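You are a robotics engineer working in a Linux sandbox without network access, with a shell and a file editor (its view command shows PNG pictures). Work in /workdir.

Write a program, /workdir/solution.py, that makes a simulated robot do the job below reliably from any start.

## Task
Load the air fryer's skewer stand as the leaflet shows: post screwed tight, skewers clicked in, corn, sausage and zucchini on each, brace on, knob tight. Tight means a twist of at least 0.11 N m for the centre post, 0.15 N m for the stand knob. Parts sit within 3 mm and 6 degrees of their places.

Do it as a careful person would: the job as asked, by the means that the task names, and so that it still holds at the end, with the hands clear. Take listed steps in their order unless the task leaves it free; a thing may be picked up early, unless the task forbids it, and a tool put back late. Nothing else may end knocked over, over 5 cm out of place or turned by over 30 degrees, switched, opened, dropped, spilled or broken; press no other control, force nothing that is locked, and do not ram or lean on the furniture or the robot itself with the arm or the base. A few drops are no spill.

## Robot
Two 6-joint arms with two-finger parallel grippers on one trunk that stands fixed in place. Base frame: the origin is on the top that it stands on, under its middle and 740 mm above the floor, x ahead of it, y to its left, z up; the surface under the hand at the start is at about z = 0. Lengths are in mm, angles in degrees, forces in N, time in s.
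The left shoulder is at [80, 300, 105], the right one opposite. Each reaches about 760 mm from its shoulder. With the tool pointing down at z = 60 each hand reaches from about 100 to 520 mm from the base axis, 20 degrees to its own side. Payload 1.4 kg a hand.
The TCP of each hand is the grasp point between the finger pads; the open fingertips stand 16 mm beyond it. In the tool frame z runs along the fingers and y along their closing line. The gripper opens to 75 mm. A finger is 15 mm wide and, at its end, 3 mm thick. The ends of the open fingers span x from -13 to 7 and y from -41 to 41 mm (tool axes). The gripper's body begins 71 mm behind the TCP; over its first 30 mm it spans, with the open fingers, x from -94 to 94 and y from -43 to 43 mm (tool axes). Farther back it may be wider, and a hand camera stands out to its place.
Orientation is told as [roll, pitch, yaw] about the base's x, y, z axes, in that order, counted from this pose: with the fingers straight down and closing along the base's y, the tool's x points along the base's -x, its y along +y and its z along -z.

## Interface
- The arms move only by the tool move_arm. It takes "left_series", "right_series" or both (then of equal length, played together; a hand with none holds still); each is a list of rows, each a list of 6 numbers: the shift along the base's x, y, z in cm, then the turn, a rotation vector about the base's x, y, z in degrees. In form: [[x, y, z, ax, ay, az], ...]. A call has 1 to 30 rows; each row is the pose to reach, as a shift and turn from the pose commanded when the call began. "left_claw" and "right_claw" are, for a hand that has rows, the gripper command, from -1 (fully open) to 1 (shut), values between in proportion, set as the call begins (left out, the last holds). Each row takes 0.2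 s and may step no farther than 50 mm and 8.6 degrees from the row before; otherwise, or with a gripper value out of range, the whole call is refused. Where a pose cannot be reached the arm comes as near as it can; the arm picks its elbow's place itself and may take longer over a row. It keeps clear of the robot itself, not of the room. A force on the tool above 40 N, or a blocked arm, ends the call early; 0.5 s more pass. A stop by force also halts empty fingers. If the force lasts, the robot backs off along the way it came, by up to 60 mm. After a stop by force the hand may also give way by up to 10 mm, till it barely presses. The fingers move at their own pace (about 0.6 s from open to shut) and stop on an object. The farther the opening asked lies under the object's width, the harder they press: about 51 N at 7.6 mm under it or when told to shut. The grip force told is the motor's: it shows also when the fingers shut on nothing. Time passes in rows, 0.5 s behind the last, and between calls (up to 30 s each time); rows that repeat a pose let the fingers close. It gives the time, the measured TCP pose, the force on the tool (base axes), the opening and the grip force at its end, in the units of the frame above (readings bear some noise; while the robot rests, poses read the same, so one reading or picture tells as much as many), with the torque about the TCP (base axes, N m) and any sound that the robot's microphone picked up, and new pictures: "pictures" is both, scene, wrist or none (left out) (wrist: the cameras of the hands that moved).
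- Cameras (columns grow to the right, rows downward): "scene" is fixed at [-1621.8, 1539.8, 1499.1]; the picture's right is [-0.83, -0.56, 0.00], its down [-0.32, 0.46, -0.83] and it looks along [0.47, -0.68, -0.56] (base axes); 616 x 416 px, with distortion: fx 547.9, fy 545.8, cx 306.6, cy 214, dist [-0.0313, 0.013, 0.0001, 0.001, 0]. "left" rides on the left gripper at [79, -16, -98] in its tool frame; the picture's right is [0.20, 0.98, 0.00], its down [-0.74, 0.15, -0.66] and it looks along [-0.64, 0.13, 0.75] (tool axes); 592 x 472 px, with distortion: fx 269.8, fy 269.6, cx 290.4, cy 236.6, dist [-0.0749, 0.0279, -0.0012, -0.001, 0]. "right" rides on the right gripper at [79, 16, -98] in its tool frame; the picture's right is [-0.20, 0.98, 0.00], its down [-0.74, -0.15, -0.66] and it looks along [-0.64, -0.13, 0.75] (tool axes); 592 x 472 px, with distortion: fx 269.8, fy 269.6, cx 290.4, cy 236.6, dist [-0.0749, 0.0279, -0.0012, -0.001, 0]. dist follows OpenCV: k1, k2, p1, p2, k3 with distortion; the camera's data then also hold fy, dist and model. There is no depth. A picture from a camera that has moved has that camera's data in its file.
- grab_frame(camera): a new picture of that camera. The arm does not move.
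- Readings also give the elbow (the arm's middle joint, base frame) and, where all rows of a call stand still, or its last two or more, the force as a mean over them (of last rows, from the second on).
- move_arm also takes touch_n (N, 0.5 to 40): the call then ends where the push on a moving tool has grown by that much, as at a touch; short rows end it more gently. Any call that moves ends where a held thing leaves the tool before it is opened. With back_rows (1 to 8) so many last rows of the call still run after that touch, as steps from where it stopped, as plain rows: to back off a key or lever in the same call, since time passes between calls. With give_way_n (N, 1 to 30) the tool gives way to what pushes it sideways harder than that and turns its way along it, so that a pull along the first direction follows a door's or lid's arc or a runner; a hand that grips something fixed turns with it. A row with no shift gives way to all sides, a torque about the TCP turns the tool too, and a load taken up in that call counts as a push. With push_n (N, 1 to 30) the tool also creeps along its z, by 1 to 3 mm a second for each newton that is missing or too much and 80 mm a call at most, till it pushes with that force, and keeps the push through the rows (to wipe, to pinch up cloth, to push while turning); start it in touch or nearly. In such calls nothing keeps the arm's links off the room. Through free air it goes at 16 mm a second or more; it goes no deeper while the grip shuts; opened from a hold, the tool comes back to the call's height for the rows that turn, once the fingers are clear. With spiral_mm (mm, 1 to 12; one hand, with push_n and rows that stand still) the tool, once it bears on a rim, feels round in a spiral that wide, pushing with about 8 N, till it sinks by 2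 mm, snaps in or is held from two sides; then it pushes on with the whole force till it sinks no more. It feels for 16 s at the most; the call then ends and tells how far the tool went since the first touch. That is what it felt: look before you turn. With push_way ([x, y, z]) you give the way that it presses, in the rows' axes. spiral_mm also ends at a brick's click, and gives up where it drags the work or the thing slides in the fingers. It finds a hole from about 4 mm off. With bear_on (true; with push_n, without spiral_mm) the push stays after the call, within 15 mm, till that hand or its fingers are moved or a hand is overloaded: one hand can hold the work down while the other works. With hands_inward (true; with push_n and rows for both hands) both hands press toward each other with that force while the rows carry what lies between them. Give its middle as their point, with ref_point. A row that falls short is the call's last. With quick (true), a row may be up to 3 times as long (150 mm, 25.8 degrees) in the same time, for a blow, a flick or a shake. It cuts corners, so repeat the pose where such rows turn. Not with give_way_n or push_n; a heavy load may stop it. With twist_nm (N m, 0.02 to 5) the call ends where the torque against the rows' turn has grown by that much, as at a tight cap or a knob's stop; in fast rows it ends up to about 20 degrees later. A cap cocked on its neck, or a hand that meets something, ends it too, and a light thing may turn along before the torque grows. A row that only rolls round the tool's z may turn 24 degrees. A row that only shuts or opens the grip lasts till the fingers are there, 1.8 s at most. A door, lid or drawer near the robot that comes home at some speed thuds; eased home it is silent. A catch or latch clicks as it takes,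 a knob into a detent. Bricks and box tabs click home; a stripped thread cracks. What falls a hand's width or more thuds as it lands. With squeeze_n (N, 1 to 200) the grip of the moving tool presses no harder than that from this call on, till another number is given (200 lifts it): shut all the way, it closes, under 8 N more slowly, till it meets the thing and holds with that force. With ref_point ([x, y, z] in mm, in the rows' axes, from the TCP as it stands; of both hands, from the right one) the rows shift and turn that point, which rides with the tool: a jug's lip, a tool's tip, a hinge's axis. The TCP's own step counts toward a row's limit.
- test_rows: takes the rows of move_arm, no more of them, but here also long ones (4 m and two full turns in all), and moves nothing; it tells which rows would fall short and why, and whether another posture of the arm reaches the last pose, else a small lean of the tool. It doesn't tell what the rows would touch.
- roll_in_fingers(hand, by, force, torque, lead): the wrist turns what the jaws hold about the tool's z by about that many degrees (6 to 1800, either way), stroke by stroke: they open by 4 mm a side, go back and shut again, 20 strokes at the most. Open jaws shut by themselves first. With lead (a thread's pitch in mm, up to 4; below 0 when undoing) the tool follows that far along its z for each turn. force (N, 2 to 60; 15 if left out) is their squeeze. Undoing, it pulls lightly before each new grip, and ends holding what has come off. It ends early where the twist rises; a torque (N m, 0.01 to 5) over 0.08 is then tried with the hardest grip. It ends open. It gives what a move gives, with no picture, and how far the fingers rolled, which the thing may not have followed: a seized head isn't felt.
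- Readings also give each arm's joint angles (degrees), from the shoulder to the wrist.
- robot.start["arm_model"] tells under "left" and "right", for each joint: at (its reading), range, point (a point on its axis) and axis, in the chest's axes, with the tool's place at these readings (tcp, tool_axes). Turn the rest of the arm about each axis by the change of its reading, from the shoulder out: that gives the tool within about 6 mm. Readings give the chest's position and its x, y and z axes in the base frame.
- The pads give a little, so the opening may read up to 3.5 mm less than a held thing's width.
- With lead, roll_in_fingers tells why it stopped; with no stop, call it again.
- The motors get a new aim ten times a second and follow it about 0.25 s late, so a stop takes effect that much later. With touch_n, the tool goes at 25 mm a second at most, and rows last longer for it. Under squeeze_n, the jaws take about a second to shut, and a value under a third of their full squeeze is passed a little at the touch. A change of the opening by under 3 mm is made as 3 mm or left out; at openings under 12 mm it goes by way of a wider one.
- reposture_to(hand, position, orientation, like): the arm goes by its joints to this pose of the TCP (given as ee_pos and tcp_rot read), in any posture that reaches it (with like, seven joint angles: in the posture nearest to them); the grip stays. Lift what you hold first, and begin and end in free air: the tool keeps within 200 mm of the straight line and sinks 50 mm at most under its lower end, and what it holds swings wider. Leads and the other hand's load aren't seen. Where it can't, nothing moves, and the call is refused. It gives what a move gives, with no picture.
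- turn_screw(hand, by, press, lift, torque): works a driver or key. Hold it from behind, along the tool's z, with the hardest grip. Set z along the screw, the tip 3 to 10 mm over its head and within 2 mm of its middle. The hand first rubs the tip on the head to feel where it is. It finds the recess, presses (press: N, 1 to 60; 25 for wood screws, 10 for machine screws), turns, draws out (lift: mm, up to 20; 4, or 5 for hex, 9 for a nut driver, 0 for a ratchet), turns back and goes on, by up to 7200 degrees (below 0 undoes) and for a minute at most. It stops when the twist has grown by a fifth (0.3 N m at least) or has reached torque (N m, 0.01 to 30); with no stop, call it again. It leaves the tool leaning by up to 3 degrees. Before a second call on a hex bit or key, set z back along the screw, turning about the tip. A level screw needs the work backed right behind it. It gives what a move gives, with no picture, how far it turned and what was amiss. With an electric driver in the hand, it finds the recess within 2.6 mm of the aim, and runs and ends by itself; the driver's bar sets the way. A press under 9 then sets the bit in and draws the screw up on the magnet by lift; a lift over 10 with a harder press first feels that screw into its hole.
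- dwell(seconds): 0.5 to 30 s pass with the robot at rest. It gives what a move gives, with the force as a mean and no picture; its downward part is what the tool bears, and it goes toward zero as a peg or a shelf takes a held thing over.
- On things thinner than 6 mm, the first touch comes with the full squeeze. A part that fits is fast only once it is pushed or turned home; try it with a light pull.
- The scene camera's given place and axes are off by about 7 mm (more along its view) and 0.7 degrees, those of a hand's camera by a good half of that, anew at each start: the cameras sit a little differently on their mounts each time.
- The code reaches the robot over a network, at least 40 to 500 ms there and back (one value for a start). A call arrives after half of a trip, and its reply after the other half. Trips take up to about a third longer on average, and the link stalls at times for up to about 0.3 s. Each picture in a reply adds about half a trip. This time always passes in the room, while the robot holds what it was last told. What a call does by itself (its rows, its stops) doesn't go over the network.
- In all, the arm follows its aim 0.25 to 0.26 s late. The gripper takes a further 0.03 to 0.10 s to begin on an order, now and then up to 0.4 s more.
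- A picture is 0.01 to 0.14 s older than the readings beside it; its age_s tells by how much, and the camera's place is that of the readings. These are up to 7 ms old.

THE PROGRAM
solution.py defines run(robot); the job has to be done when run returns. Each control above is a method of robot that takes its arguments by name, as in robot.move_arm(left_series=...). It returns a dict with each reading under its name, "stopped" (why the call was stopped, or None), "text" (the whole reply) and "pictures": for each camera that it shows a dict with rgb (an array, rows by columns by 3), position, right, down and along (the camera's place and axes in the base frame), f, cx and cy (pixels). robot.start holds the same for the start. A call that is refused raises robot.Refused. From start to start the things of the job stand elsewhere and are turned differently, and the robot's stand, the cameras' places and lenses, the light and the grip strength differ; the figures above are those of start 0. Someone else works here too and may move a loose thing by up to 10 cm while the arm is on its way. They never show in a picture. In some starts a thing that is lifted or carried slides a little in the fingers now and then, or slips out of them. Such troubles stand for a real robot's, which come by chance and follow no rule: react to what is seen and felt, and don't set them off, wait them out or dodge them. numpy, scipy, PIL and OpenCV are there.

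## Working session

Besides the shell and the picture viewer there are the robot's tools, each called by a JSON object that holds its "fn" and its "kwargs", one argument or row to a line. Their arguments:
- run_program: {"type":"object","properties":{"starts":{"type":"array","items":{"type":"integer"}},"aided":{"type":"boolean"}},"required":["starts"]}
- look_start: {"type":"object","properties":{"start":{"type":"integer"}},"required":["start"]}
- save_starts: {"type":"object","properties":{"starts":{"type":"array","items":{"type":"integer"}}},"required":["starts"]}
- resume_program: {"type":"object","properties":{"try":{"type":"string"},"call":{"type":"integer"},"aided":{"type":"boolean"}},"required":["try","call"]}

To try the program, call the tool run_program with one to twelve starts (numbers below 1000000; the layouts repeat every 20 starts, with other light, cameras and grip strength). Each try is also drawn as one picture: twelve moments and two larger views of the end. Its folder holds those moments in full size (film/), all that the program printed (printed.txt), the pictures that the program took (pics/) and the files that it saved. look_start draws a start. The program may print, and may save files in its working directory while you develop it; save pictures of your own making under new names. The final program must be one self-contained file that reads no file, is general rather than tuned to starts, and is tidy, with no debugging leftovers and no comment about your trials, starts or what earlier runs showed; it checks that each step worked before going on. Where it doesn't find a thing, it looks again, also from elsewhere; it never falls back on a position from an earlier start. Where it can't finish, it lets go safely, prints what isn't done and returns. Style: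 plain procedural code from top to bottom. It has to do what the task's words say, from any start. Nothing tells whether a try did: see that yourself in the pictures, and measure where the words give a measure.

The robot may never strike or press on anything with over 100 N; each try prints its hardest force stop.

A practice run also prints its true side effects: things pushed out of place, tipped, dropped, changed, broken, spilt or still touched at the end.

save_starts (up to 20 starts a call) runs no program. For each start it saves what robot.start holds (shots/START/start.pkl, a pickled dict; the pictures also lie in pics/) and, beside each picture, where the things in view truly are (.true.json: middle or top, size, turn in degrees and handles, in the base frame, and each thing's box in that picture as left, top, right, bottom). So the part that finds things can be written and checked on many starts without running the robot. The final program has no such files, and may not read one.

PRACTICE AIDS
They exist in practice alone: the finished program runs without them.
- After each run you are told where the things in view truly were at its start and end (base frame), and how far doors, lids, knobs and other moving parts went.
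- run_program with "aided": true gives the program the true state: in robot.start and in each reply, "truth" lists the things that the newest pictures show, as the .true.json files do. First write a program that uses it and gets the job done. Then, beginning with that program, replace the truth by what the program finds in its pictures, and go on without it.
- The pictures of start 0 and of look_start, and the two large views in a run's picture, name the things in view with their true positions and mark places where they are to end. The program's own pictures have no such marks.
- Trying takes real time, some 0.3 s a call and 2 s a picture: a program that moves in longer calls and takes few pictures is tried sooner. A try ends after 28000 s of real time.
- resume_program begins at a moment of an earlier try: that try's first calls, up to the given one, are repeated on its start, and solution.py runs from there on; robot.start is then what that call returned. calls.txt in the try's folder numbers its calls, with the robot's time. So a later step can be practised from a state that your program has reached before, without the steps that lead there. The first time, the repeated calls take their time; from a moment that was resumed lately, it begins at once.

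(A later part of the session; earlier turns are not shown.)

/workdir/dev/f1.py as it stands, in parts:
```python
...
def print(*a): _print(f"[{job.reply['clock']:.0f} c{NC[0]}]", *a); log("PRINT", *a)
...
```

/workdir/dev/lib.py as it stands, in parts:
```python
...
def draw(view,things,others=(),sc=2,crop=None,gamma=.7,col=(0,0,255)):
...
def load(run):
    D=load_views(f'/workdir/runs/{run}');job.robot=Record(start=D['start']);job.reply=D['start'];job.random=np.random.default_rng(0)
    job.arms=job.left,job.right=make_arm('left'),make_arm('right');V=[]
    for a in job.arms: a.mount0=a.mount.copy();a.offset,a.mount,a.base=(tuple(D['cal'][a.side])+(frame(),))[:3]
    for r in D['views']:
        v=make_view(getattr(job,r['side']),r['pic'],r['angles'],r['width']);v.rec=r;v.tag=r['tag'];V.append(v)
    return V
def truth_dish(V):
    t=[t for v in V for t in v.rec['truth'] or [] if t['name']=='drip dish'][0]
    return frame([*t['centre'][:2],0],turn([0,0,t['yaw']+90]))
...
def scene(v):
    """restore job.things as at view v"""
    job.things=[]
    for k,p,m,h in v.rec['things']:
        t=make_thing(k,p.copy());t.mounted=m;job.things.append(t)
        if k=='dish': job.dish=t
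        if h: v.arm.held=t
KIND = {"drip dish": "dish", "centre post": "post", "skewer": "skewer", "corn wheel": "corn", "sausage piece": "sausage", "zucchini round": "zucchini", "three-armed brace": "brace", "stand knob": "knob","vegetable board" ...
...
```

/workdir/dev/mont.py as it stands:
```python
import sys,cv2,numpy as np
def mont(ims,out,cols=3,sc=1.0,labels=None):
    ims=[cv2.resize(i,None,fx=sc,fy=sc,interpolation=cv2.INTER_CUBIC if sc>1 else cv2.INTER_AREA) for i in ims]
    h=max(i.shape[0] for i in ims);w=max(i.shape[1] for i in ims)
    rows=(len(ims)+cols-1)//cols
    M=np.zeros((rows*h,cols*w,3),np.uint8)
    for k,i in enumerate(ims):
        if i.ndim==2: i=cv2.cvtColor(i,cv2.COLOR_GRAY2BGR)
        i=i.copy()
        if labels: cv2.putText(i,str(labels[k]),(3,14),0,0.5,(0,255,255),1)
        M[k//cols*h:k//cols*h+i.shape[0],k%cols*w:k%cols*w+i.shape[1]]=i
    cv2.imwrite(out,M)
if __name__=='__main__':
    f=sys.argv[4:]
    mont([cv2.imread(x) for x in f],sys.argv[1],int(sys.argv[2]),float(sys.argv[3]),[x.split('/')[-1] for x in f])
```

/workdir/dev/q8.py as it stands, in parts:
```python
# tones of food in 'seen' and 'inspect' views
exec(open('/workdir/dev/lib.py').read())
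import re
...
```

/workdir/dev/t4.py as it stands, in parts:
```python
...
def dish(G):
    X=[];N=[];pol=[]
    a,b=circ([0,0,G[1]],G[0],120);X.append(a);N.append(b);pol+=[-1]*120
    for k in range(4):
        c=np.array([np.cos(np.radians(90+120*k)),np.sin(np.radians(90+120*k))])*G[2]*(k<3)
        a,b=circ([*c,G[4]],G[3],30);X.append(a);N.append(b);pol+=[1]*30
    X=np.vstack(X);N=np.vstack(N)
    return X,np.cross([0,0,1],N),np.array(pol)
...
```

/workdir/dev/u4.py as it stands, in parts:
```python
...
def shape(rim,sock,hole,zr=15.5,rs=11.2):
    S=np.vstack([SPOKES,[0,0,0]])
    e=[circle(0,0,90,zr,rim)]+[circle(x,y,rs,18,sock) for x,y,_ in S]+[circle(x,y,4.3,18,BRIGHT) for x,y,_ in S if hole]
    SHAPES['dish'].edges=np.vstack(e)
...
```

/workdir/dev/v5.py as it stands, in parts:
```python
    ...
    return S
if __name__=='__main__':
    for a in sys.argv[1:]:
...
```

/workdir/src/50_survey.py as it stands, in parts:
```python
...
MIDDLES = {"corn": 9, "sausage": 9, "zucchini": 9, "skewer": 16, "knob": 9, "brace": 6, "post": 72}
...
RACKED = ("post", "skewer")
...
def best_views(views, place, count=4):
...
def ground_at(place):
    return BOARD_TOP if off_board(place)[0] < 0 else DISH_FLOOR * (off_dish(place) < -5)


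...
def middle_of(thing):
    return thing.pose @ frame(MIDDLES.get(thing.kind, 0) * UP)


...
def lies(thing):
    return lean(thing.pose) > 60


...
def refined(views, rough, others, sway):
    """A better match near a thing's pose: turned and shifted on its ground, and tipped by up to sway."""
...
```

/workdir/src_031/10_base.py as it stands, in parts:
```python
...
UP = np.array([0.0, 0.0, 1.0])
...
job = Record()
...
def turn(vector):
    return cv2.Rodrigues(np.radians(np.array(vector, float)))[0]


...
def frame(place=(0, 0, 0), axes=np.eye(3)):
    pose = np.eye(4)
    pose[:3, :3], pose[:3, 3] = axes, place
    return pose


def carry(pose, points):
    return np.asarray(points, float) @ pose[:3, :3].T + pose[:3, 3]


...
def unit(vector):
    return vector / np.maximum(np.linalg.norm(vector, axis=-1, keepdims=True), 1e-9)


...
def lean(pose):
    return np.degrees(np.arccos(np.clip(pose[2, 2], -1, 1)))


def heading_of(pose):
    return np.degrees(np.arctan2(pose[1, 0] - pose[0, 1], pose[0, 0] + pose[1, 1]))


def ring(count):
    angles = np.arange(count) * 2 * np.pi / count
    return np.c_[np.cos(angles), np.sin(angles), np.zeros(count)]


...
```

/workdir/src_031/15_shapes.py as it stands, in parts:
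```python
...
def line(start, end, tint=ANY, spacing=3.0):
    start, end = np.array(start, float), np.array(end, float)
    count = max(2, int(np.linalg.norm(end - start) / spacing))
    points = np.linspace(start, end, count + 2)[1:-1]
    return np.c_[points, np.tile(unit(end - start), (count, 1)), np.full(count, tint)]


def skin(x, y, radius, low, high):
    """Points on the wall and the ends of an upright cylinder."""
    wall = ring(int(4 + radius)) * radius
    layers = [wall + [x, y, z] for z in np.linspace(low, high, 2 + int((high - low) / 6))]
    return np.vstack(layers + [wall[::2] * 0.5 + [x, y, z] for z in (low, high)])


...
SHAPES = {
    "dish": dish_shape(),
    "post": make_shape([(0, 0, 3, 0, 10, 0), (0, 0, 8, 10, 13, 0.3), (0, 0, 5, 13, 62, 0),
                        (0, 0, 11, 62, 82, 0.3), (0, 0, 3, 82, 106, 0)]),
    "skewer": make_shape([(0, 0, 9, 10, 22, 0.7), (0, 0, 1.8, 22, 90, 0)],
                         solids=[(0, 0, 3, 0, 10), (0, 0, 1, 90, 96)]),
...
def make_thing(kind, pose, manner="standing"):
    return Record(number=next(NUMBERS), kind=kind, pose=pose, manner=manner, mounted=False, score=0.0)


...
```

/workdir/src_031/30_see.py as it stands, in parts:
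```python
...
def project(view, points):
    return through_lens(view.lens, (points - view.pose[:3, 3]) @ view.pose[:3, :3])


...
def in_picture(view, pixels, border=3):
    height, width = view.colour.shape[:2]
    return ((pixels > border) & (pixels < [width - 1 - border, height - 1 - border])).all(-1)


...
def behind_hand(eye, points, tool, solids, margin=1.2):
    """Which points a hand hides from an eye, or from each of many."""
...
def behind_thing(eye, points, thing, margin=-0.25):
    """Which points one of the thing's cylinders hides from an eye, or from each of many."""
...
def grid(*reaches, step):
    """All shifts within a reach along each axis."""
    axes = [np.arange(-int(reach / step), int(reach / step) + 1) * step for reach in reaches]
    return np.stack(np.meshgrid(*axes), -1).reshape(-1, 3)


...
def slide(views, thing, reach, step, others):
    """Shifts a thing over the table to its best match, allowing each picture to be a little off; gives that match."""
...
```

View /tmp/m.png

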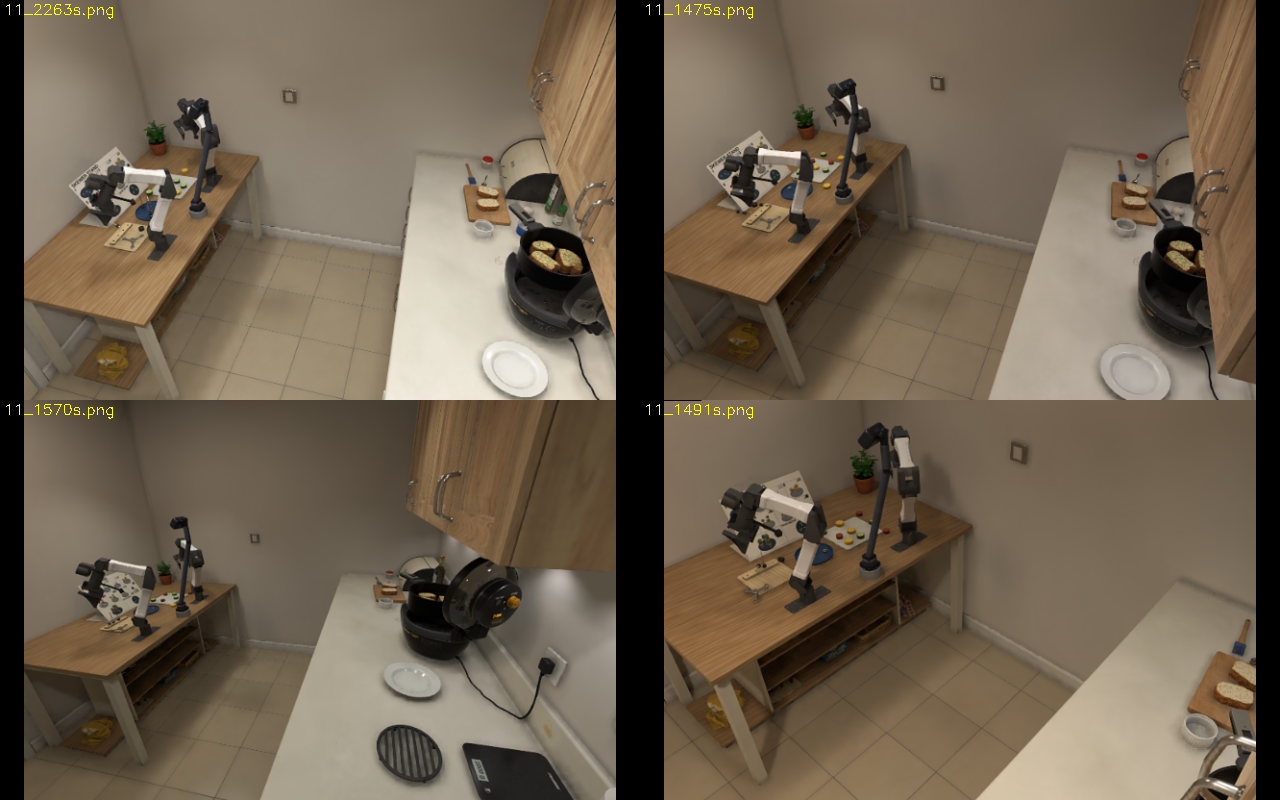

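```bash
cd /workdir; cat > dev/w1.py <<'EOF'
exec(open('/workdir/dev/lib.py').read())
LOG=[]
def log(*a): LOG.append(a)
job.attempt=0
def survey_views(run,call):
    V=load(run); V=[v for v in V if v.rec['call']<=call]; S=[]
    for v in V[::-1]:
        if not any(t[0]=='unseen' for t in v.rec['things']) or len(S)>=14: break
        S.insert(0,v)
    scene(S[-1]); job.left.held=job.right.held=None
    job.things=[t for t in job.things if t.kind!='unseen']
    job.plinths = [grid(40, 100, 0, step=20) + arm.points[0] * [1, 1, 0] for arm in job.arms]
    job.fixed = np.vstack([skin(0, 0, 60, 0, 400)] + [skin(*arm.points[0][:2], 45, 0, 130) for arm in job.arms])[::7]
    L=[]
    for v in S:
        for t in v.rec['truth'] or []:
            if t['name'] in KIND and not any(o['name']==t['name'] and np.linalg.norm(np.array(o['centre'])-t['centre'])<10 for o in L): L.append(t)
    d=[t for t in L if t['name']=='drip dish'][0]; dish=job.dish.pose
    C=frame([0,0,0],turn([0,0,(heading_of(dish)-d['yaw']-90+60)%120-60]));C[:2,3]=dish[:2,3]-(C[:3,:3]@d['centre'])[:2]
    return S,[Record(kind=KIND[t['name']],centre=carry(C,t['centre']),tilt=t['tilt'],raw=t) for t in L]
CASES=[('032_start140',319),('032_start140',437),('032_start140',727),('032_start141',211),('032_start143',326),('032_start143',610),('032_start144',340),('032_start145',389),('032_start146',202),('032_start146',300),('032_start146',547),('032_start146',764),('032_start147',315)]
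def crop(v,c,things=(),w=150):
    im=draw(v,list(things),sc=2); p=project(v,c)*2
    x,y=int(np.clip(p[0]-w,0,im.shape[1]-2*w)),int(np.clip(p[1]-w,0,im.shape[0]-2*w))
    return im[y:y+2*w,x:x+2*w].copy()
if __name__=='__main__':
    tiles=[]
    for r,c in CASES:
        S,T=survey_views(r,c)
        t=[t for t in T if t.kind in RACKED and t.tilt>20][0]
        for v in best_views(S,t.centre,2)[::-1][:1]:
            im=crop(v,t.centre); cv2.putText(im,f'{r[-3:]}:{c} {t.kind} {t.tilt}',(5,18),0,.55,(0,255,255),1); tiles.append(im)
    while len(tiles)%5: tiles.append(tiles[0]*0)
    cv2.imwrite('/tmp/m.png',np.vstack([np.hstack(tiles[k:k+5]) for k in range(0,len(tiles),5)]))
EOF
python3 dev/w1.py
```

```text
(no output)
```

View /tmp/m.png

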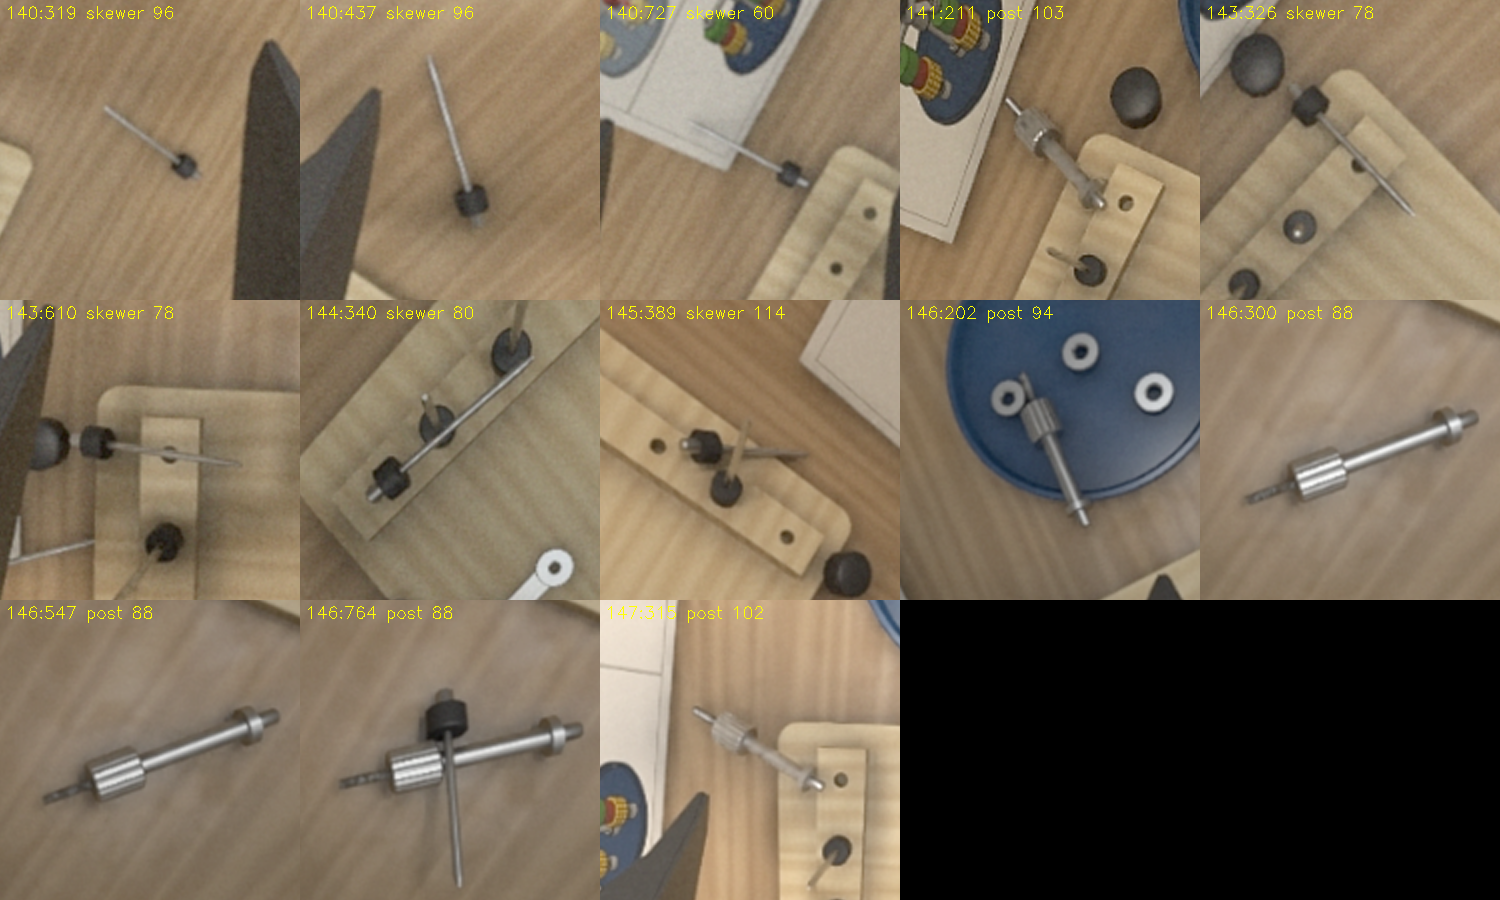

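```bash
cd /workdir; dev/L 032_start140 319 366 230; dev/L 032_start140 437 447 230;  dev/L 032_start140 526 575 200; echo; dev/L 032_start143 326 336 230; dev/L 032_start143 508 519 230; echo; dev/L 032_start146 202 232 200;  dev/L 032_start146 632 688 200
```

```text
[706 c319] TRUE skewer [465. 404. 6.] dish frame [151. 372. 5.] z [-11.0, 24.0] tilt 96 yaw -95.0
[706 c319] TRUE skewer [339. 291. 61.] dish frame [ 34. 250. 60.] z [13.0, 109.0] tilt 0 yaw -90.0
[706 c319] TRUE skewer [338. 247. 61.] dish frame [ 36. 206. 60.] z [13.0, 109.0] tilt 0 yaw -90.0
[747 c328] plan left skewer False 6 3.9 tilt 60 of 11
[747 c329] seen skewer 0.65 0.61 1.0 [521.43 394.02 12.29] lean 98.7 h 165.3 | true [465. 404. 6.] z -11.0 tilt 96 yaw -95.0
[763 c338] plan left skewer False 6 1.7 tilt 95 of 7
[763 c339] seen skewer 0.58 0.53 1.0 [512.6 396.05 13.62] lean 99.8 h 165.5 | true [465. 404. 6.] z -11.0 tilt 96 yaw -95.0
[781 c347] gripped [-0.36 1.77 -2.97 -0.69 -0.54 -0.07] F [-3.4, -0.2, 5.4] w 2.9 g 51.7
[809 c357] set aside skewer [270. 460. 0.]
[817 c360] plan left skewer True 6 7.1 tilt 55 of 4
[817 c361] seen skewer 0.38 0.51 1.0 [309.57 438.21 11.99] lean 97.3 h 150.0 | true [270. 458. 6.] z -11.0 tilt 96 yaw -113.0
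[830 c366] PRINT skewer: the hand does not get down beside the skewer
[960 c437] TRUE skewer [269. 459. 6.] dish frame [-48. 412. 6.] z [-11.0, 24.0] tilt 96 yaw -113.0
[960 c437] TRUE skewer [338. 292. 61.] dish frame [ 34. 250. 61.] z [13.0, 109.0] tilt 0 yaw -90.0
[960 c437] TRUE skewer [337. 248. 61.] dish frame [ 36. 206. 61.] z [13.0, 109.0] tilt 0 yaw -90.0
[990 c440] plan left skewer True 6 5.9 tilt 55 of 4
[990 c441] seen skewer 0.55 0.5 1.0 [309.04 439.13 12.86] lean 97.9 h 149.4 | true [269. 459. 6.] z -11.0 tilt 96 yaw -113.0
[996 c445] !! move_arm stopped in row 3 (left hand): the force on the tool passed its limit at 40 N (the readings are from after the stop); the commanded pose is now the measured one {'stopped in row 3 (left hand)': 'the force on 
[1000 c446] PRINT skewer: the hand does not get down beside the skewer
[1154 c526] TRUE skewer [270. 460. 6.] dish frame [-48. 413. 6.] z [-11.0, 23.0] tilt 96 yaw -113.0
[1154 c526] TRUE skewer [338. 291. 61.] dish frame [ 34. 250. 61.] z [13.0, 109.0] tilt 0 yaw -90.0
[1154 c526] TRUE skewer [337. 247. 61.] dish frame [ 36. 206. 61.] z [13.0, 109.0] tilt 0 yaw -90.0
[1189 c529] plan left skewer True 6 10.2 tilt 60 of 4
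[1189 c530] seen skewer 0.53 0.49 1.0 [308.53 439.55 12.35] lean 96.6 h 149.7 | true [270. 460. 6.] z -11.0 tilt 96 yaw -113.0
[1206 c538] gripped [ 0.44 -4.76 -0.13 0.87 0.84 -0.13] F [-7.9, 5.2, 16.4] w 2.9 g 50.6
[1226 c547] hold skewer 0.28 0.28 [ 20.82 0.45 -4.73 1.44 -17.2 1.65]
[1226 c547] held skewer 0.44 0.28 [338.73 30.65 21.51] lean 5.6 h -73.3 | true [333. 34. 69.] z 20.0 tilt 4 yaw -27.0
[1226 c547] slid skewer [-0.55 -3.41 -1.32 -0.86 -2.8 -0.49]
[1226 c547] offset [ 8.53 -2.44 12.21 0.69 -5.07 1.26] change [-2.71 3.78 -3.63 1.46 5.06 0.13]
[1237 c552] hold skewer 0.4 0.4 [-0.01 0.01 0. 0.03 0.01 0.01]
[1237 c552] held skewer 0.67 0.4 [333.94 48.21 19.35] lean 6.0 h -74.1 | true [333. 43. 66.] z 17.0 tilt 6 yaw -27.0
[1237 c552] slid skewer [-6.58 -1.93 1.04 0.07 5.84 -0.01]
[1237 c552] offset [-9.03 -2.67 10.36 0.19 6.22 0.15] change [-3.57 2.96 -1.24 0.19 -6.22 -0.09]
[1249 c557] hold skewer 0.4 0.4 [-0.73 0.11 -0.4 0.03 2.03 0.18]
[1249 c557] held skewer 0.63 0.4 [338.8 41.57 25. ] lean 0.7 h -74.1 | true [336. 41. 71.] z 23.0 tilt 2 yaw -28.0
[1249 c557] slid skewer [-1.22 -0.17 0.37 -0.17 -0.34 0.01]
[1249 c557] offset [-1.47 -0.21 15.63 -0.37 -0.27 0.32] change [-0.34 -0.2 1.87 0.11 0.27 0.48]
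[1271 c563] enter [ 0.69 -0.1 1.26 -0.08 0.02 0.07] F [2.7, -0.3, 1.3] w 2.9 g 50.8
[1287 c570] plan left skewer True 6 17.2 tilt 10 of 75
[1287 c571] seen skewer 0.62 0.35 0.0 [336.95 40.39 11.47] lean 0.2 h -4.4 | true [336. 40. 57.] z 9.0 tilt 0 yaw -26.0

[765 c326] TRUE skewer [365. 208. 26.] dish frame [ 69. 191. 26.] z [4.0, 49.0] tilt 78 yaw -105.0
[765 c326] TRUE skewer [356. 297. 61.] dish frame [ 58. 280. 61.] z [13.0, 109.0] tilt 0 yaw -90.0
[765 c326] TRUE skewer [356. 253. 61.] dish frame [ 60. 236. 61.] z [13.0, 109.0] tilt 0 yaw -90.0
[790 c329] plan left skewer True 6 2.7 tilt 55 of 2
[790 c330] seen skewer 0.64 0.36 1.0 [402. 195.16 19.68] lean 95.9 h 91.1 | true [365. 208. 26.] z 4.0 tilt 78 yaw -105.0
[804 c335] PRINT skewer: the hand does not get down beside the skewer
[1170 c508] TRUE skewer [365. 207. 26.] dish frame [ 69. 191. 26.] z [4.0, 49.0] tilt 78 yaw -105.0
[1170 c508] TRUE skewer [356. 297. 61.] dish frame [ 58. 280. 60.] z [13.0, 109.0] tilt 0 yaw -90.0
[1170 c508] TRUE skewer [357. 253. 61.] dish frame [ 60. 236. 61.] z [13.0, 109.0] tilt 0 yaw -90.0
[1211 c512] plan left skewer True 6 3.7 tilt 55 of 2
[1211 c513] seen skewer 0.49 0.32 1.0 [400.58 196.69 20.16] lean 98.7 h 89.5 | true [365. 207. 26.] z 4.0 tilt 78 yaw -105.0
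[1225 c518] PRINT skewer: the hand does not get down beside the skewer

[431 c202] TRUE post [293. -75. 19.] dish frame [42. 44. 19.] z [-1.0, 38.0] tilt 94 yaw 172.0
[480 c211] plan left post False 6 4.6 tilt 120 of 6
[480 c212] seen post 0.48 0.35 1.0 [294.53 -24.74 30.1 ] lean 100.2 h -93.9 | true [293. -75. 19.] z -1.0 tilt 94 yaw 172.0
[491 c217] gripped [ 0. -0.22 0.03 0.06 0.12 -0.14] F [-1.1, 1.4, -0.2] w 20.5 g 51.9
[526 c227] set aside post [270. 300. 0.]
[530 c230] plan left post True 6 7.7 tilt 60 of 4
[530 c231] seen post 0.5 0.22 1.0 [234.36 260.19 9.56] lean 86.2 h 49.2 | true [273. 297. 10.] z -7.0 tilt 88 yaw -38.0
[530 c231] PRINT post: the post is not where it was
[1425 c632] TRUE skewer [271. 180. 21.] dish frame [ 15. 298. 20.] z [3.0, 39.0] tilt 98 yaw 62.0
[1425 c632] TRUE skewer [327. 142. 61.] dish frame [ 72. 261. 61.] z [13.0, 109.0] tilt 0 yaw -90.0
[1425 c632] TRUE skewer [326. 98. 61.] dish frame [ 72. 217. 61.] z [13.0, 109.0] tilt 0 yaw -90.0
[1474 c641] plan left skewer False 6 -2.4 tilt 80 of 4
[1474 c642] seen skewer 0.69 0.47 1.0 [328.18 180.56 19.88] lean 97.2 h 179.7 | true [271. 180. 21.] z 3.0 tilt 98 yaw 62.0
[1491 c651] plan left skewer False 6 -2.9 tilt 80 of 1
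[1491 c652] seen skewer 0.7 0.48 1.0 [329.06 180.67 19.29] lean 97.3 h 179.7 | true [271. 180. 21.] z 3.0 tilt 98 yaw 62.0
[1510 c660] gripped [-2.78 1.12 -1.63 -0.38 -0.61 0.35] F [-0.4, 0.2, 12.9] w 2.8 g 52.1
[1541 c670] set aside skewer [270. 300. 0.]
[1550 c673] plan left skewer True 6 7.2 tilt 60 of 4
[1550 c674] seen skewer 0.64 0.46 1.0 [290.89 268.94 11.24] lean 96.8 h 122.0 | true [270. 309. 23.] z -6.0 tilt 66 yaw 85.0
[1554 c677] plan left skewer True 6 4.8 tilt 55 of 4
[1554 c678] seen skewer 0.71 0.44 1.0 [291.39 268.71 10.77] lean 94.7 h 122.3 | true [270. 309. 23.] z -6.0 tilt 66 yaw 85.0
[1573 c686] gripped [ 1.69 -4. -2.86 0.38 0.42 -0.02] F [-1.0, 1.6, 19.4] w 0.8 g 51.7
[1574 c687] PRINT skewer: the fingers missed the skewer
```

```bash
cd /workdir; sed -n '360,367p;440,447p' runs/032_start140/calls.txt | cut -c1-260; ls runs/032_start140 | grep -E "s0(361|441|530)"; python3 dev/mont.py /tmp/m.png 3 1 runs/032_start140/s0361* runs/032_start140/s0441* runs/032_start140/s0530*
```

```text
360 817.2 s move_arm
361 817.3 s grab_frame
362 817.7 s test_rows
363 820.3 s move_arm
364 823.7 s move_arm
365 827.1 s move_arm
366 830.5 s move_arm
367 833.1 s dwell
440 989.8 s move_arm
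441 989.9 s grab_frame
442 990.2 s test_rows
443 991.8 s move_arm
444 995.2 s move_arm
445 996.3 s move_arm
446 999.9 s move_arm
447 1002.5 s dwell
s0361_seen.jpg
s0441_seen.jpg
s0530_seen.jpg
```

View /tmp/m.png

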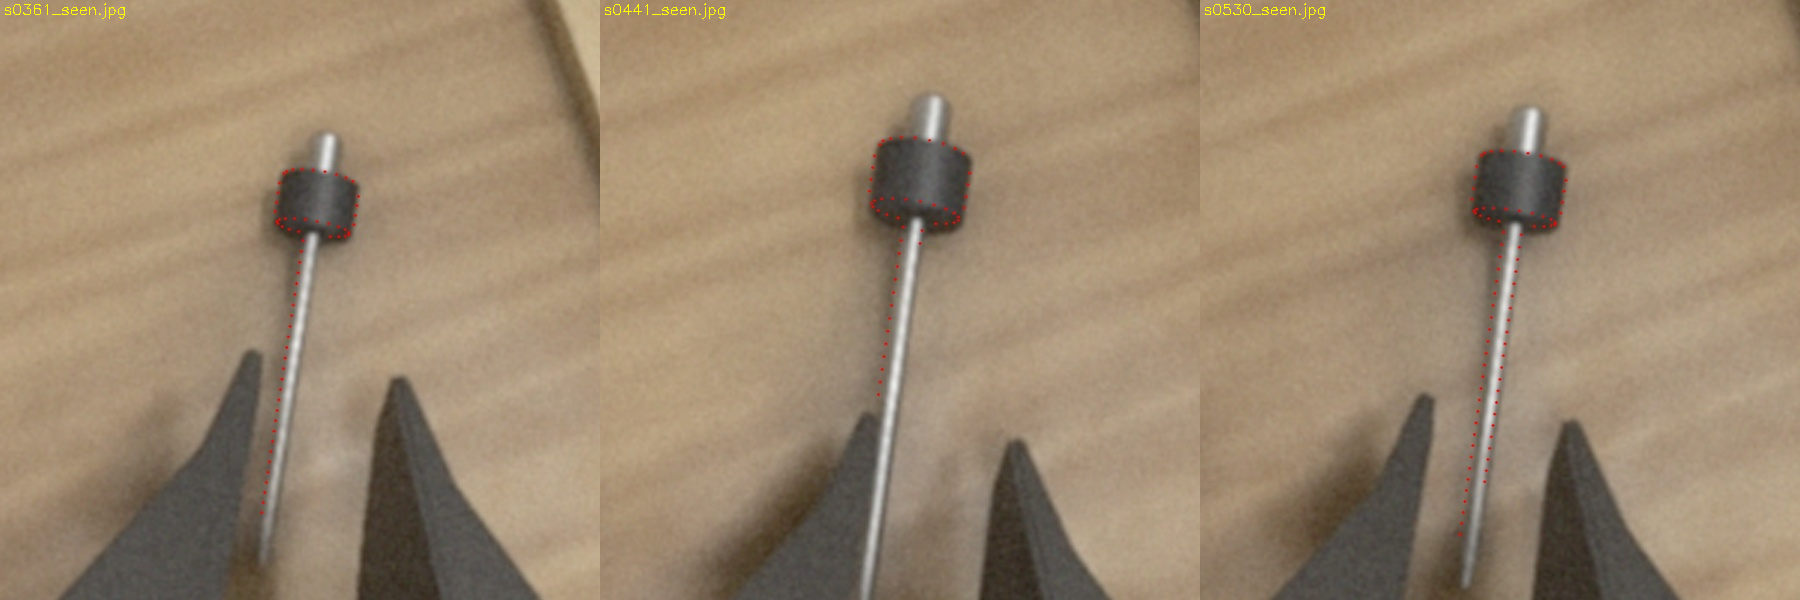

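```bash
cd /workdir; python3 dev/mont.py /tmp/m.png 3 1 runs/032_start146/s0212* runs/032_start146/s0231* runs/032_start143/s0330*; for a in "146 300" "141 211" "147 315" "140 727"; do set -- $a; grep " c$2\] found" runs/032_start$1/log.txt | grep -E "post|skewer" | cut -c1-80 | tr '\n' ';' | sed -E 's/\[[0-9]+ c[0-9]+\] found //g; s/  +/ /g'; echo; echo; done
```

```text
skewer 0.48 [325.24 97.91 29. ] 0;skewer 0.48 [325.96 141.9 29. ] 0;skewer 0.51 [326.68 186.9 29. ] 0;skewer 0.51 [326. 186. 29.] 0;skewer 0.48 [325. 98. 29.] 0;skewer 0.48 [326. 142. 29.] 0;skewer 0.52 [326. 186. 29.] 0;skewer 0.48 [326. 142. 29.] 0;skewer 0.48 [325. 98. 29.] 0;skewer 0.11 [262.28 43.86 19. ] 96;skewer 0.13 [ 94.45 385.11 9. ] 96;skewer 0.31 [290.62 329.11 9. ] 96;post 0.08 [316.54 47.44 21. ] 87;post 0.2 [281.83 314.32 11. ] 87;post 0.2 [282.81 314.33 11. ] 87;post 0.02 [ 360.65 -254.66 21. ] 87;post 0.04 [ 203.25 -464.86 21. ] 87;post 0.07 [ 189.66 -255.15 21. ] 87;post 0.07 [424.36 587.49 10.83] 100;post 0.06 [ 174.08 -312.84 21. ] 87;post 0.11 [ 353.49 -429.19 21. ] 87;post 0.06 [109.49 620.05 11. ] 87;post 0.07 [ 302.38 -469.4 21. ] 87;post 0.0 [ 308. -302. 144.] 0;post 0.04 [515. 588.36 11. ] 87;post 0.11 [ 200.31 -326.99 21. ] 87;post 0.11 [ 193.54 -256.27 21. ] 87;post 0.07 [ 249.74 -301.61 21. ] 87;

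skewer 0.54 [324.45 207.28 29. ] 0;skewer 0.51 [324.8 252.27 29. ] 0;skewer 0.51 [323.15 297.27 29. ] 0;post 0.07 [315.99 147.95 85. ] 0;post 0.07 [315.97 147.4 85. ] 0;post 0.06 [ 194.78 -315.97 21. ] 87;post 0.08 [402.62 160.47 11. ] 87;post 0.04 [ 292.42 -350.4 21. ] 87;post 0.1 [ 196.31 -153.77 21. ] 87;post 0.01 [ 319.48 -142.55 21. ] 87;post 0.18 [ 209.04 -225.69 21. ] 87;post 0.1 [ 302.87 -153.47 21. ] 87;post 0.08 [ 202.4 -358.87 21. ] 87;post 0.2 [ 228.74 -156.08 21. ] 87;post 0.14 [ 224.22 -227.58 21. ] 87;post 0.24 [ 184.69 -270.49 21. ] 87;post 0.08 [ 382.51 -315.03 21. ] 87;post 0.06 [ 344.63 -369.56 21. ] 87;post 0.07 [ 351.98 -307.18 21. ] 87;

skewer 0.53 [371.09 203.9 29. ] 0;skewer 0.5 [371.18 247.9 29. ] 0;skewer 0.44 [371.28 292.9 29. ] 0;skewer 0.53 [371.58 203.53 29. ] 0;skewer 0.5 [372. 248. 29.] 0;skewer 0.44 [371.72 292.53 29. ] 0;skewer 0.11 [303.26 155.98 19. ] 96;skewer 0.44 [372. 292. 29.] 0;skewer 0.5 [372. 248. 29.] 0;skewer 0.53 [371. 204. 29.] 0;skewer 0.14 [106.47 375.47 9. ] 96;skewer 0.19 [106.86 364.18 9. ] 96;skewer 0.16 [416.03 123.94 9. ] 96;skewer 0.16 [ 441.67 -379.47 9. ] 96;skewer 0.23 [253.58 330.59 9. ] 96;post 0.08 [361.13 148.34 17.32] 92;post 0.07 [364.11 152.55 21. ] 87;post 0.02 [ 447.62 -202.35 21. ] 87;post 0.21 [441.9 134.12 13.98] 104;post 0.01 [ 235.55 -164.32 21. ] 87;post 0.15 [ 237.12 -211.22 21. ] 87;post 0.01 [ 215.11 -273.44 11. ] 87;post 0.07 [ 376.58 -177.67 22.15] 87;post 0.05 [ 262.03 -220.17 18.22] 96;post 0.11 [ 301.25 -183.09 21. ] 87;post 0.07 [ 375.96 -178.62 21. ] 87;post 0.09 [ 350.95 -376.64 24.56] 93;post 0.13 [ 306.65 -189.46 21. ] 87;post 0.04 [ 234.48 -163.8 21. ] 87;post 0.02 [ 332.21 -140.83 11. ] 87;post 0.08 [ 345.31 -154.96 21. ] 87;

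skewer 0.13 [324.01 248.19 19. ] 96;skewer 0.13 [329.24 288.56 19. ] 96;skewer 0.13 [327.62 351.85 19. ] 96;skewer 0.13 [321.09 223.82 19. ] 96;skewer 0.07 [270.51 193.8 19. ] 96;skewer 0.19 [386.52 213.64 9. ] 96;skewer 0.21 [116.06 321.47 9. ] 96;skewer 0.14 [128.25 268.87 9. ] 96;skewer 0.18 [125.37 270.02 9. ] 96;skewer 0.18 [113.43 206.15 9. ] 96;skewer 0.16 [115.73 388.31 9. ] 96;skewer 0.08 [ 108.73 -398.49 9. ] 96;skewer 0.19 [116.01 398.88 9. ] 96;skewer 0.16 [227.48 119.51 9. ] 96;
```

View /tmp/m.png

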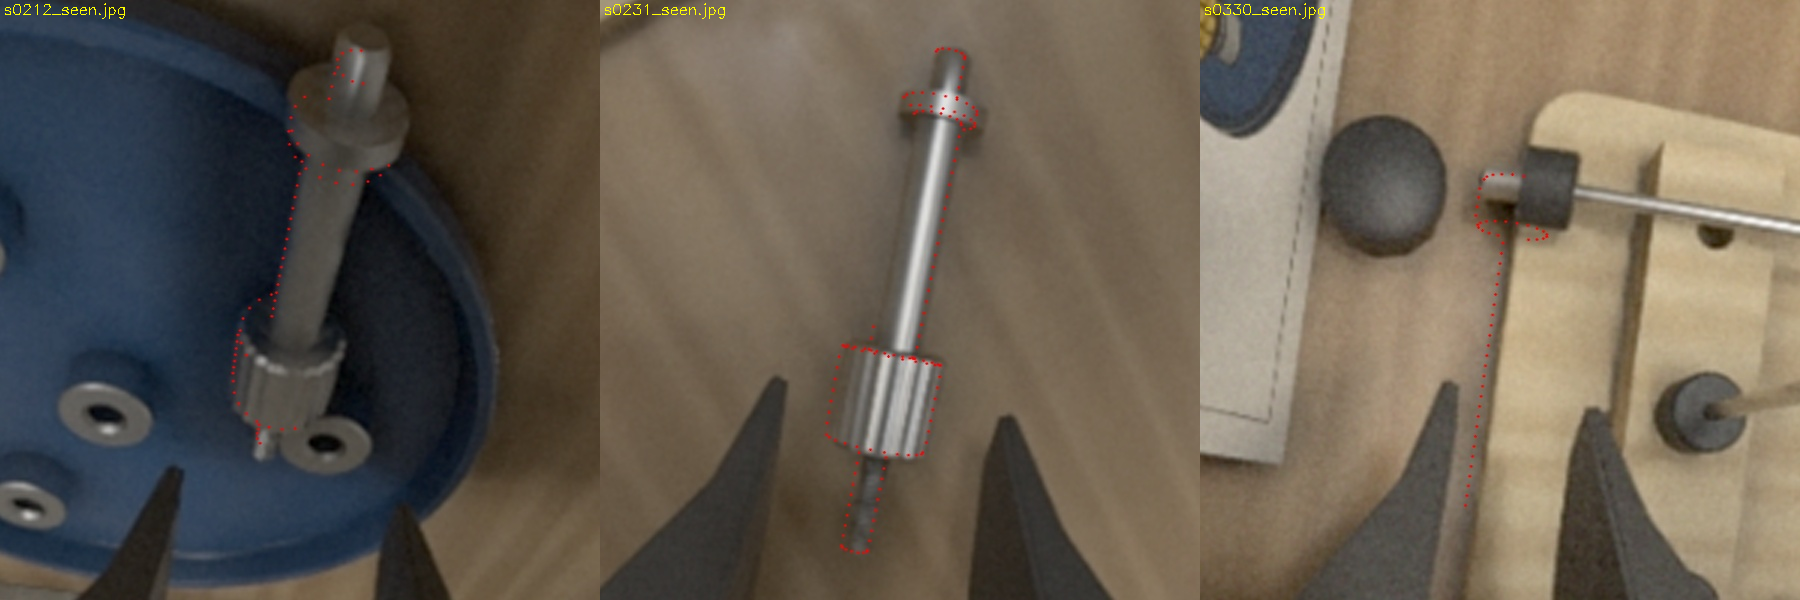

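```bash
cd /workdir; cat > dev/w2.py <<'EOF'
exec(open('/workdir/dev/w1.py').read().split("if __name__")[0])
def lying_poses(kind,spot,pitches,ups):
    for h in range(0,360,10):
        for p in pitches:
            for u in ups:
                yield p,u,frame([*spot[:2],ground_at(spot)+SHAPES[kind].radius+u],turn(h*UP)@turn([0,p,0]))@frame(-MIDDLES[kind]*UP)
tiles=[]
for r,c in CASES:
    S,T=survey_views(r,c)
    kind='post' if (r[-3:],c) in (('141',211),('146',202),('146',300),('147',315)) else 'skewer'
    t=[t for t in T if t.kind==kind and t.tilt>20][0]
    # true middle from yaw/tilt
    y=np.radians(t.raw['yaw']); res=[]
    views=best_views(S,t.centre); t0=time.time()
    others=[o for o in job.things if o.kind in ('dish',) or o.mounted]
    best=[]
    for spot in [t.centre*[1,1,0]+d*ring(12)[k] for k in range(12) for d in [abs(MIDDLES[kind]-SHAPES[kind].height/2)]]:
        for p,u,pose in lying_poses(kind,spot,[t.tilt],[0,12]):
            th=make_thing(kind,pose,'lying')
            if np.linalg.norm((carry(pose,[0,0,SHAPES[kind].height/2])-t.centre)[:2])>12: continue
            th.score=slide(views,th,12,3,others); best.append(th)
    th=max(best,key=lambda t:t.score); s0=th.score
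    th=refined(views,refined(views,th,others,0),others,12)
    print(r,c,kind,'coarse',round(s0,2),'fine',round(th.score+0.06,2),'lean',round(lean(th.pose)),t.tilt,'err',carry(th.pose,[0,0,SHAPES[kind].height/2])-t.centre,'mid',middle_of(th)[:3,3],'ground',ground_at(middle_of(th)[:3,3]),flush=True)
    im=crop(views[-1],t.centre,[th]); tiles.append(im)
while len(tiles)%5: tiles.append(tiles[0]*0)
cv2.imwrite('/tmp/m.png',np.vstack([np.hstack(tiles[k:k+5]) for k in range(0,len(tiles),5)]))
EOF
python3 dev/w2.py
```

```text
032_start140 319 skewer coarse 0.39 fine 0.54 lean 94 96 err [ 4.41  5.65 -5.42] mid [500.65 402.29   3.06] ground 0.0
032_start140 437 skewer coarse 0.4 fine 0.52 lean 94 96 err [-0.81  2.59  0.03] mid [295.76 445.79   8.07] ground 0.0
032_start140 727 skewer coarse 0.23 fine 0.37 lean 58 60 err [ 0.14  3.56 -0.25] mid [402.64 209.93   9.67] ground 0.0
032_start141 211 post coarse 0.18 fine 0.29 lean 103 103 err [ 1.03 -0.84 -6.44] mid [402.76 147.28   6.38] ground 0.0
032_start143 326 skewer coarse 0.26 fine 0.39 lean 74 78 err [1.19 0.45 2.49] mid [396.66 206.99  19.56] ground 10.0
032_start143 610 skewer coarse 0.27 fine 0.42 lean 76 78 err [ 1.48 -0.5   0.04] mid [397.51 204.46  18.09] ground 10.0
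032_start144 340 skewer coarse 0.33 fine 0.5 lean 83 80 err [ 1.3   3.54 -2.57] mid [370.57 276.26  31.41] ground 10.0
032_start145 389 skewer coarse 0.33 fine 0.43 lean 121 114 err [-1.3   3.62 -1.43] mid [378.2  326.76  34.96] ground 10.0
032_start146 202 post coarse 0.23 fine 0.36 lean 99 94 err [-0.76 -0.16  1.2 ] mid [290.71 -93.89  17.28] ground 6.0
032_start146 300 post coarse 0.18 fine 0.28 lean 73 88 err [-0.76  4.13 -3.16] mid [283.56 316.07  12.29] ground 0.0
032_start146 547 skewer coarse 0.38 fine 0.53 lean 97 98 err [-1.48  0.9  -0.09] mid [300.08 179.98  24.92] ground 10.0
032_start146 764 skewer coarse 0.33 fine 0.45 lean 64 67 err [-2.69  2.33  0.36] mid [283.34 287.57   9.5 ] ground 0.0
032_start147 315 post coarse 0.17 fine 0.27 lean 104 102 err [-5.15 -2.81  1.66] mid [442.36 134.07  14.18] ground 0.0
```

View /tmp/m.png

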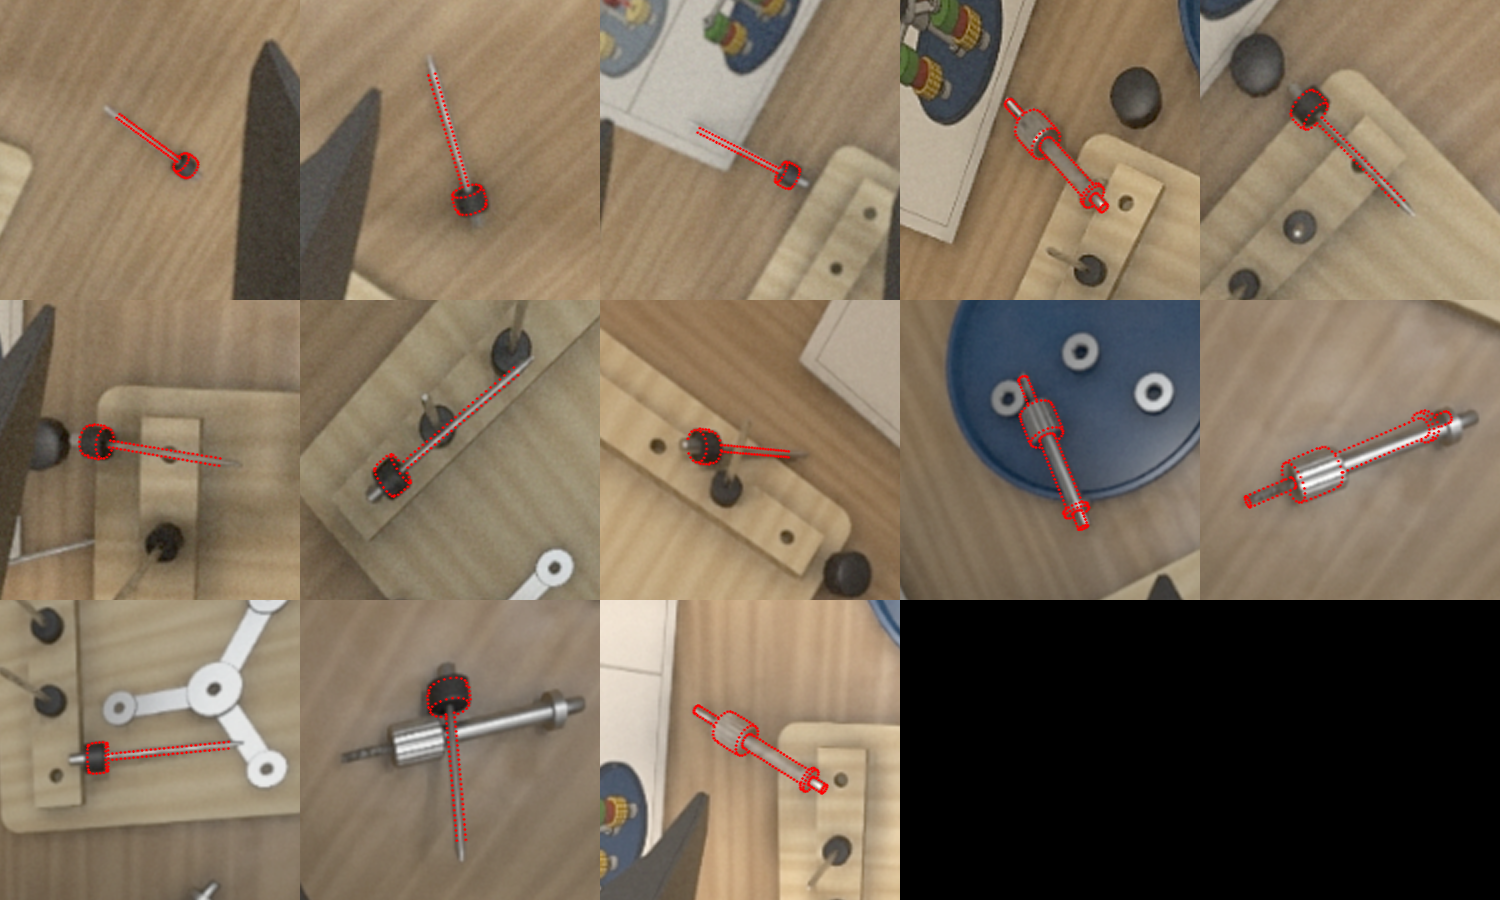

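```bash
cd /workdir; cat > dev/w3.py <<'EOF'
exec(open('/workdir/dev/w1.py').read().split("if __name__")[0])
VAR=sys.argv[1]
def outline(view, things, others=()):
    parts = []
    for thing in things:
        shape = SHAPES[thing.kind]
        eye = carry(inverse(thing.pose), view.pose[:3, 3])
        edges = [shape.edges]
        flat = thing.kind in RACKED and lies(thing)
        if flat and 'f' in VAR:
            e=shape.edges; edges=[e[np.abs((e[:,3:6]*unit(eye-e[:,:3])).sum(1))<0.75]]
        if flat and 'r' in VAR:
            e=edges[0]; edges=[e[np.hypot(e[:,0],e[:,1])>6]]
        for x, y, radius, low, high, bevel in shape.drums:
            distance = np.hypot(eye[0] - x, eye[1] - y)
            sides=(-1,-0.3,0.3,1) if flat and 's' in VAR and radius>4 and thing.kind=='post' else (-1,1)
            for side in sides if distance > 1.5 * radius and high - low > 6 else ():
                angle = np.arctan2(eye[1] - y, eye[0] - x) + side * np.arccos(radius / distance)
                ends = [[x + radius * np.cos(angle), y + radius * np.sin(angle), z] for z in (low + bevel, high - bevel)]
                edges.append(line(*ends, spacing=2.5))
        edges = np.vstack(edges)
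        parts.append(np.c_[carry(thing.pose, edges[:, :3]), edges[:, 3:6] @ thing.pose[:3, :3].T, edges[:, 6]])
    edges = np.vstack(parts)
    ahead = (edges[:, :3] - view.pose[:3, 3]) @ view.pose[:3, 2] > 30
    edges = edges[ahead & in_picture(view, project(view, edges[:, :3]))]
    for thing in [*things, *others]:
        edges = edges[~behind_thing(view.pose[:3, 3], edges[:, :3], thing)]
    for tool, solids in [(view.tool, view.hand), *view.beyond]:
        edges = edges[~behind_hand(view.pose[:3, 3], edges[:, :3], tool, solids)]
    return edges
for r,c in [('032_start141',211),('032_start146',202),('032_start146',300),('032_start147',315)]:
    S,T=survey_views(r,c); kind='post'
    t=[t for t in T if t.kind==kind and t.tilt>20][0]
    views=best_views(S,t.centre); t0=time.time(); res=[]
    for h in range(0,360,10):
        for p in (87,103):
            for spot in t.centre*[1,1,0]+grid(60,60,0,step=60):
                th=make_thing(kind,frame([*spot[:2],ground_at(spot)+13],turn(h*UP)@turn([0,p,0]))@frame(-MIDDLES[kind]*UP),'lying')
                th.score=slide(views,th,30,3,[]); res.append(th)
    res.sort(key=lambda o:-o.score)
    err=lambda o: np.linalg.norm((carry(o.pose,[0,0,53])-t.centre)[:2])
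    good=[o for o in res if err(o)<9][:1]; bad=[o for o in res if err(o)>25][:1]
    out=[]
    for o in good+bad:
        f=refined(views,refined(views,o,[],0),[],12); out.append((round(float(o.score),2),round(float(f.score)+.06,2),round(lean(f.pose)),round(err(f))))
    print(VAR,r,c,t.tilt,out,'best err',round(err(res[0])),round(time.time()-t0),flush=True)
EOF
nproc; for v in 0 f fr fs frs s; do python3 dev/w3.py $v > /tmp/w3_$v.txt 2>&1 & done; wait; cat /tmp/w3_*.txt
```

```text
2
0 032_start141 211 103 [(0.16, 0.28, 103, 2), (0.18, 0.28, 114, 75)] best err 77 46
0 032_start146 202 94 [(0.21, 0.36, 99, 1), (0.22, 0.19, 91, 27)] best err 27 39
0 032_start146 300 88 [(0.15, 0.28, 75, 4), (0.2, 0.29, 88, 52)] best err 50 35
0 032_start147 315 102 [(0.17, 0.28, 103, 6), (0.19, 0.27, 115, 93)] best err 90 23
f 032_start141 211 103 [(0.17, 0.31, 103, 3), (0.19, 0.24, 83, 62)] best err 58 37
f 032_start146 202 94 [(0.24, 0.39, 96, 2), (0.2, 0.24, 92, 57)] best err 2 32
f 032_start146 300 88 [(0.23, 0.36, 89, 4), (0.22, 0.27, 95, 95)] best err 5 115
f 032_start147 315 102 [(0.19, 0.3, 102, 6), (0.22, 0.27, 87, 96)] best err 94 28
fr 032_start141 211 103 [(0.18, 0.34, 102, 2), (0.29, 0.31, 94, 91)] best err 86 35
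fr 032_start146 202 94 [(0.28, 0.45, 96, 2), (0.27, 0.41, 100, 41)] best err 2 28
fr 032_start146 300 88 [(0.3, 0.41, 88, 4), (0.3, 0.35, 75, 87)] best err 5 112
fr 032_start147 315 102 [(0.21, 0.33, 105, 5), (0.34, 0.39, 89, 92)] best err 90 28
frs 032_start141 211 103 [(0.2, 0.32, 104, 2), (0.41, 0.44, 87, 87)] best err 86 44
frs 032_start146 202 94 [(0.39, 0.55, 95, 2), (0.36, 0.37, 76, 68)] best err 4 37
fs 032_start141 211 103 [(0.19, 0.31, 103, 2), (0.31, 0.35, 86, 88)] best err 81 49
fs 032_start146 202 94 [(0.34, 0.5, 94, 3), (0.29, 0.34, 94, 61)] best err 2 126
fs 032_start146 300 88 [(0.37, 0.49, 90, 5), (0.3, 0.34, 88, 94)] best err 5 34
fs 032_start147 315 102 [(0.26, 0.36, 102, 5), (0.33, 0.35, 107, 70)] best err 68 21
s 032_start141 211 103 [(0.19, 0.29, 103, 2), (0.28, 0.34, 111, 67)] best err 66 55
s 032_start146 202 94 [(0.31, 0.45, 95, 2), (0.27, 0.33, 108, 63)] best err 4 131
s 032_start146 300 88 [(0.28, 0.4, 75, 6), (0.24, 0.25, 100, 91)] best err 5 35
s 032_start147 315 102 [(0.23, 0.33, 103, 4), (0.3, 0.35, 110, 70)] best err 68 18
```

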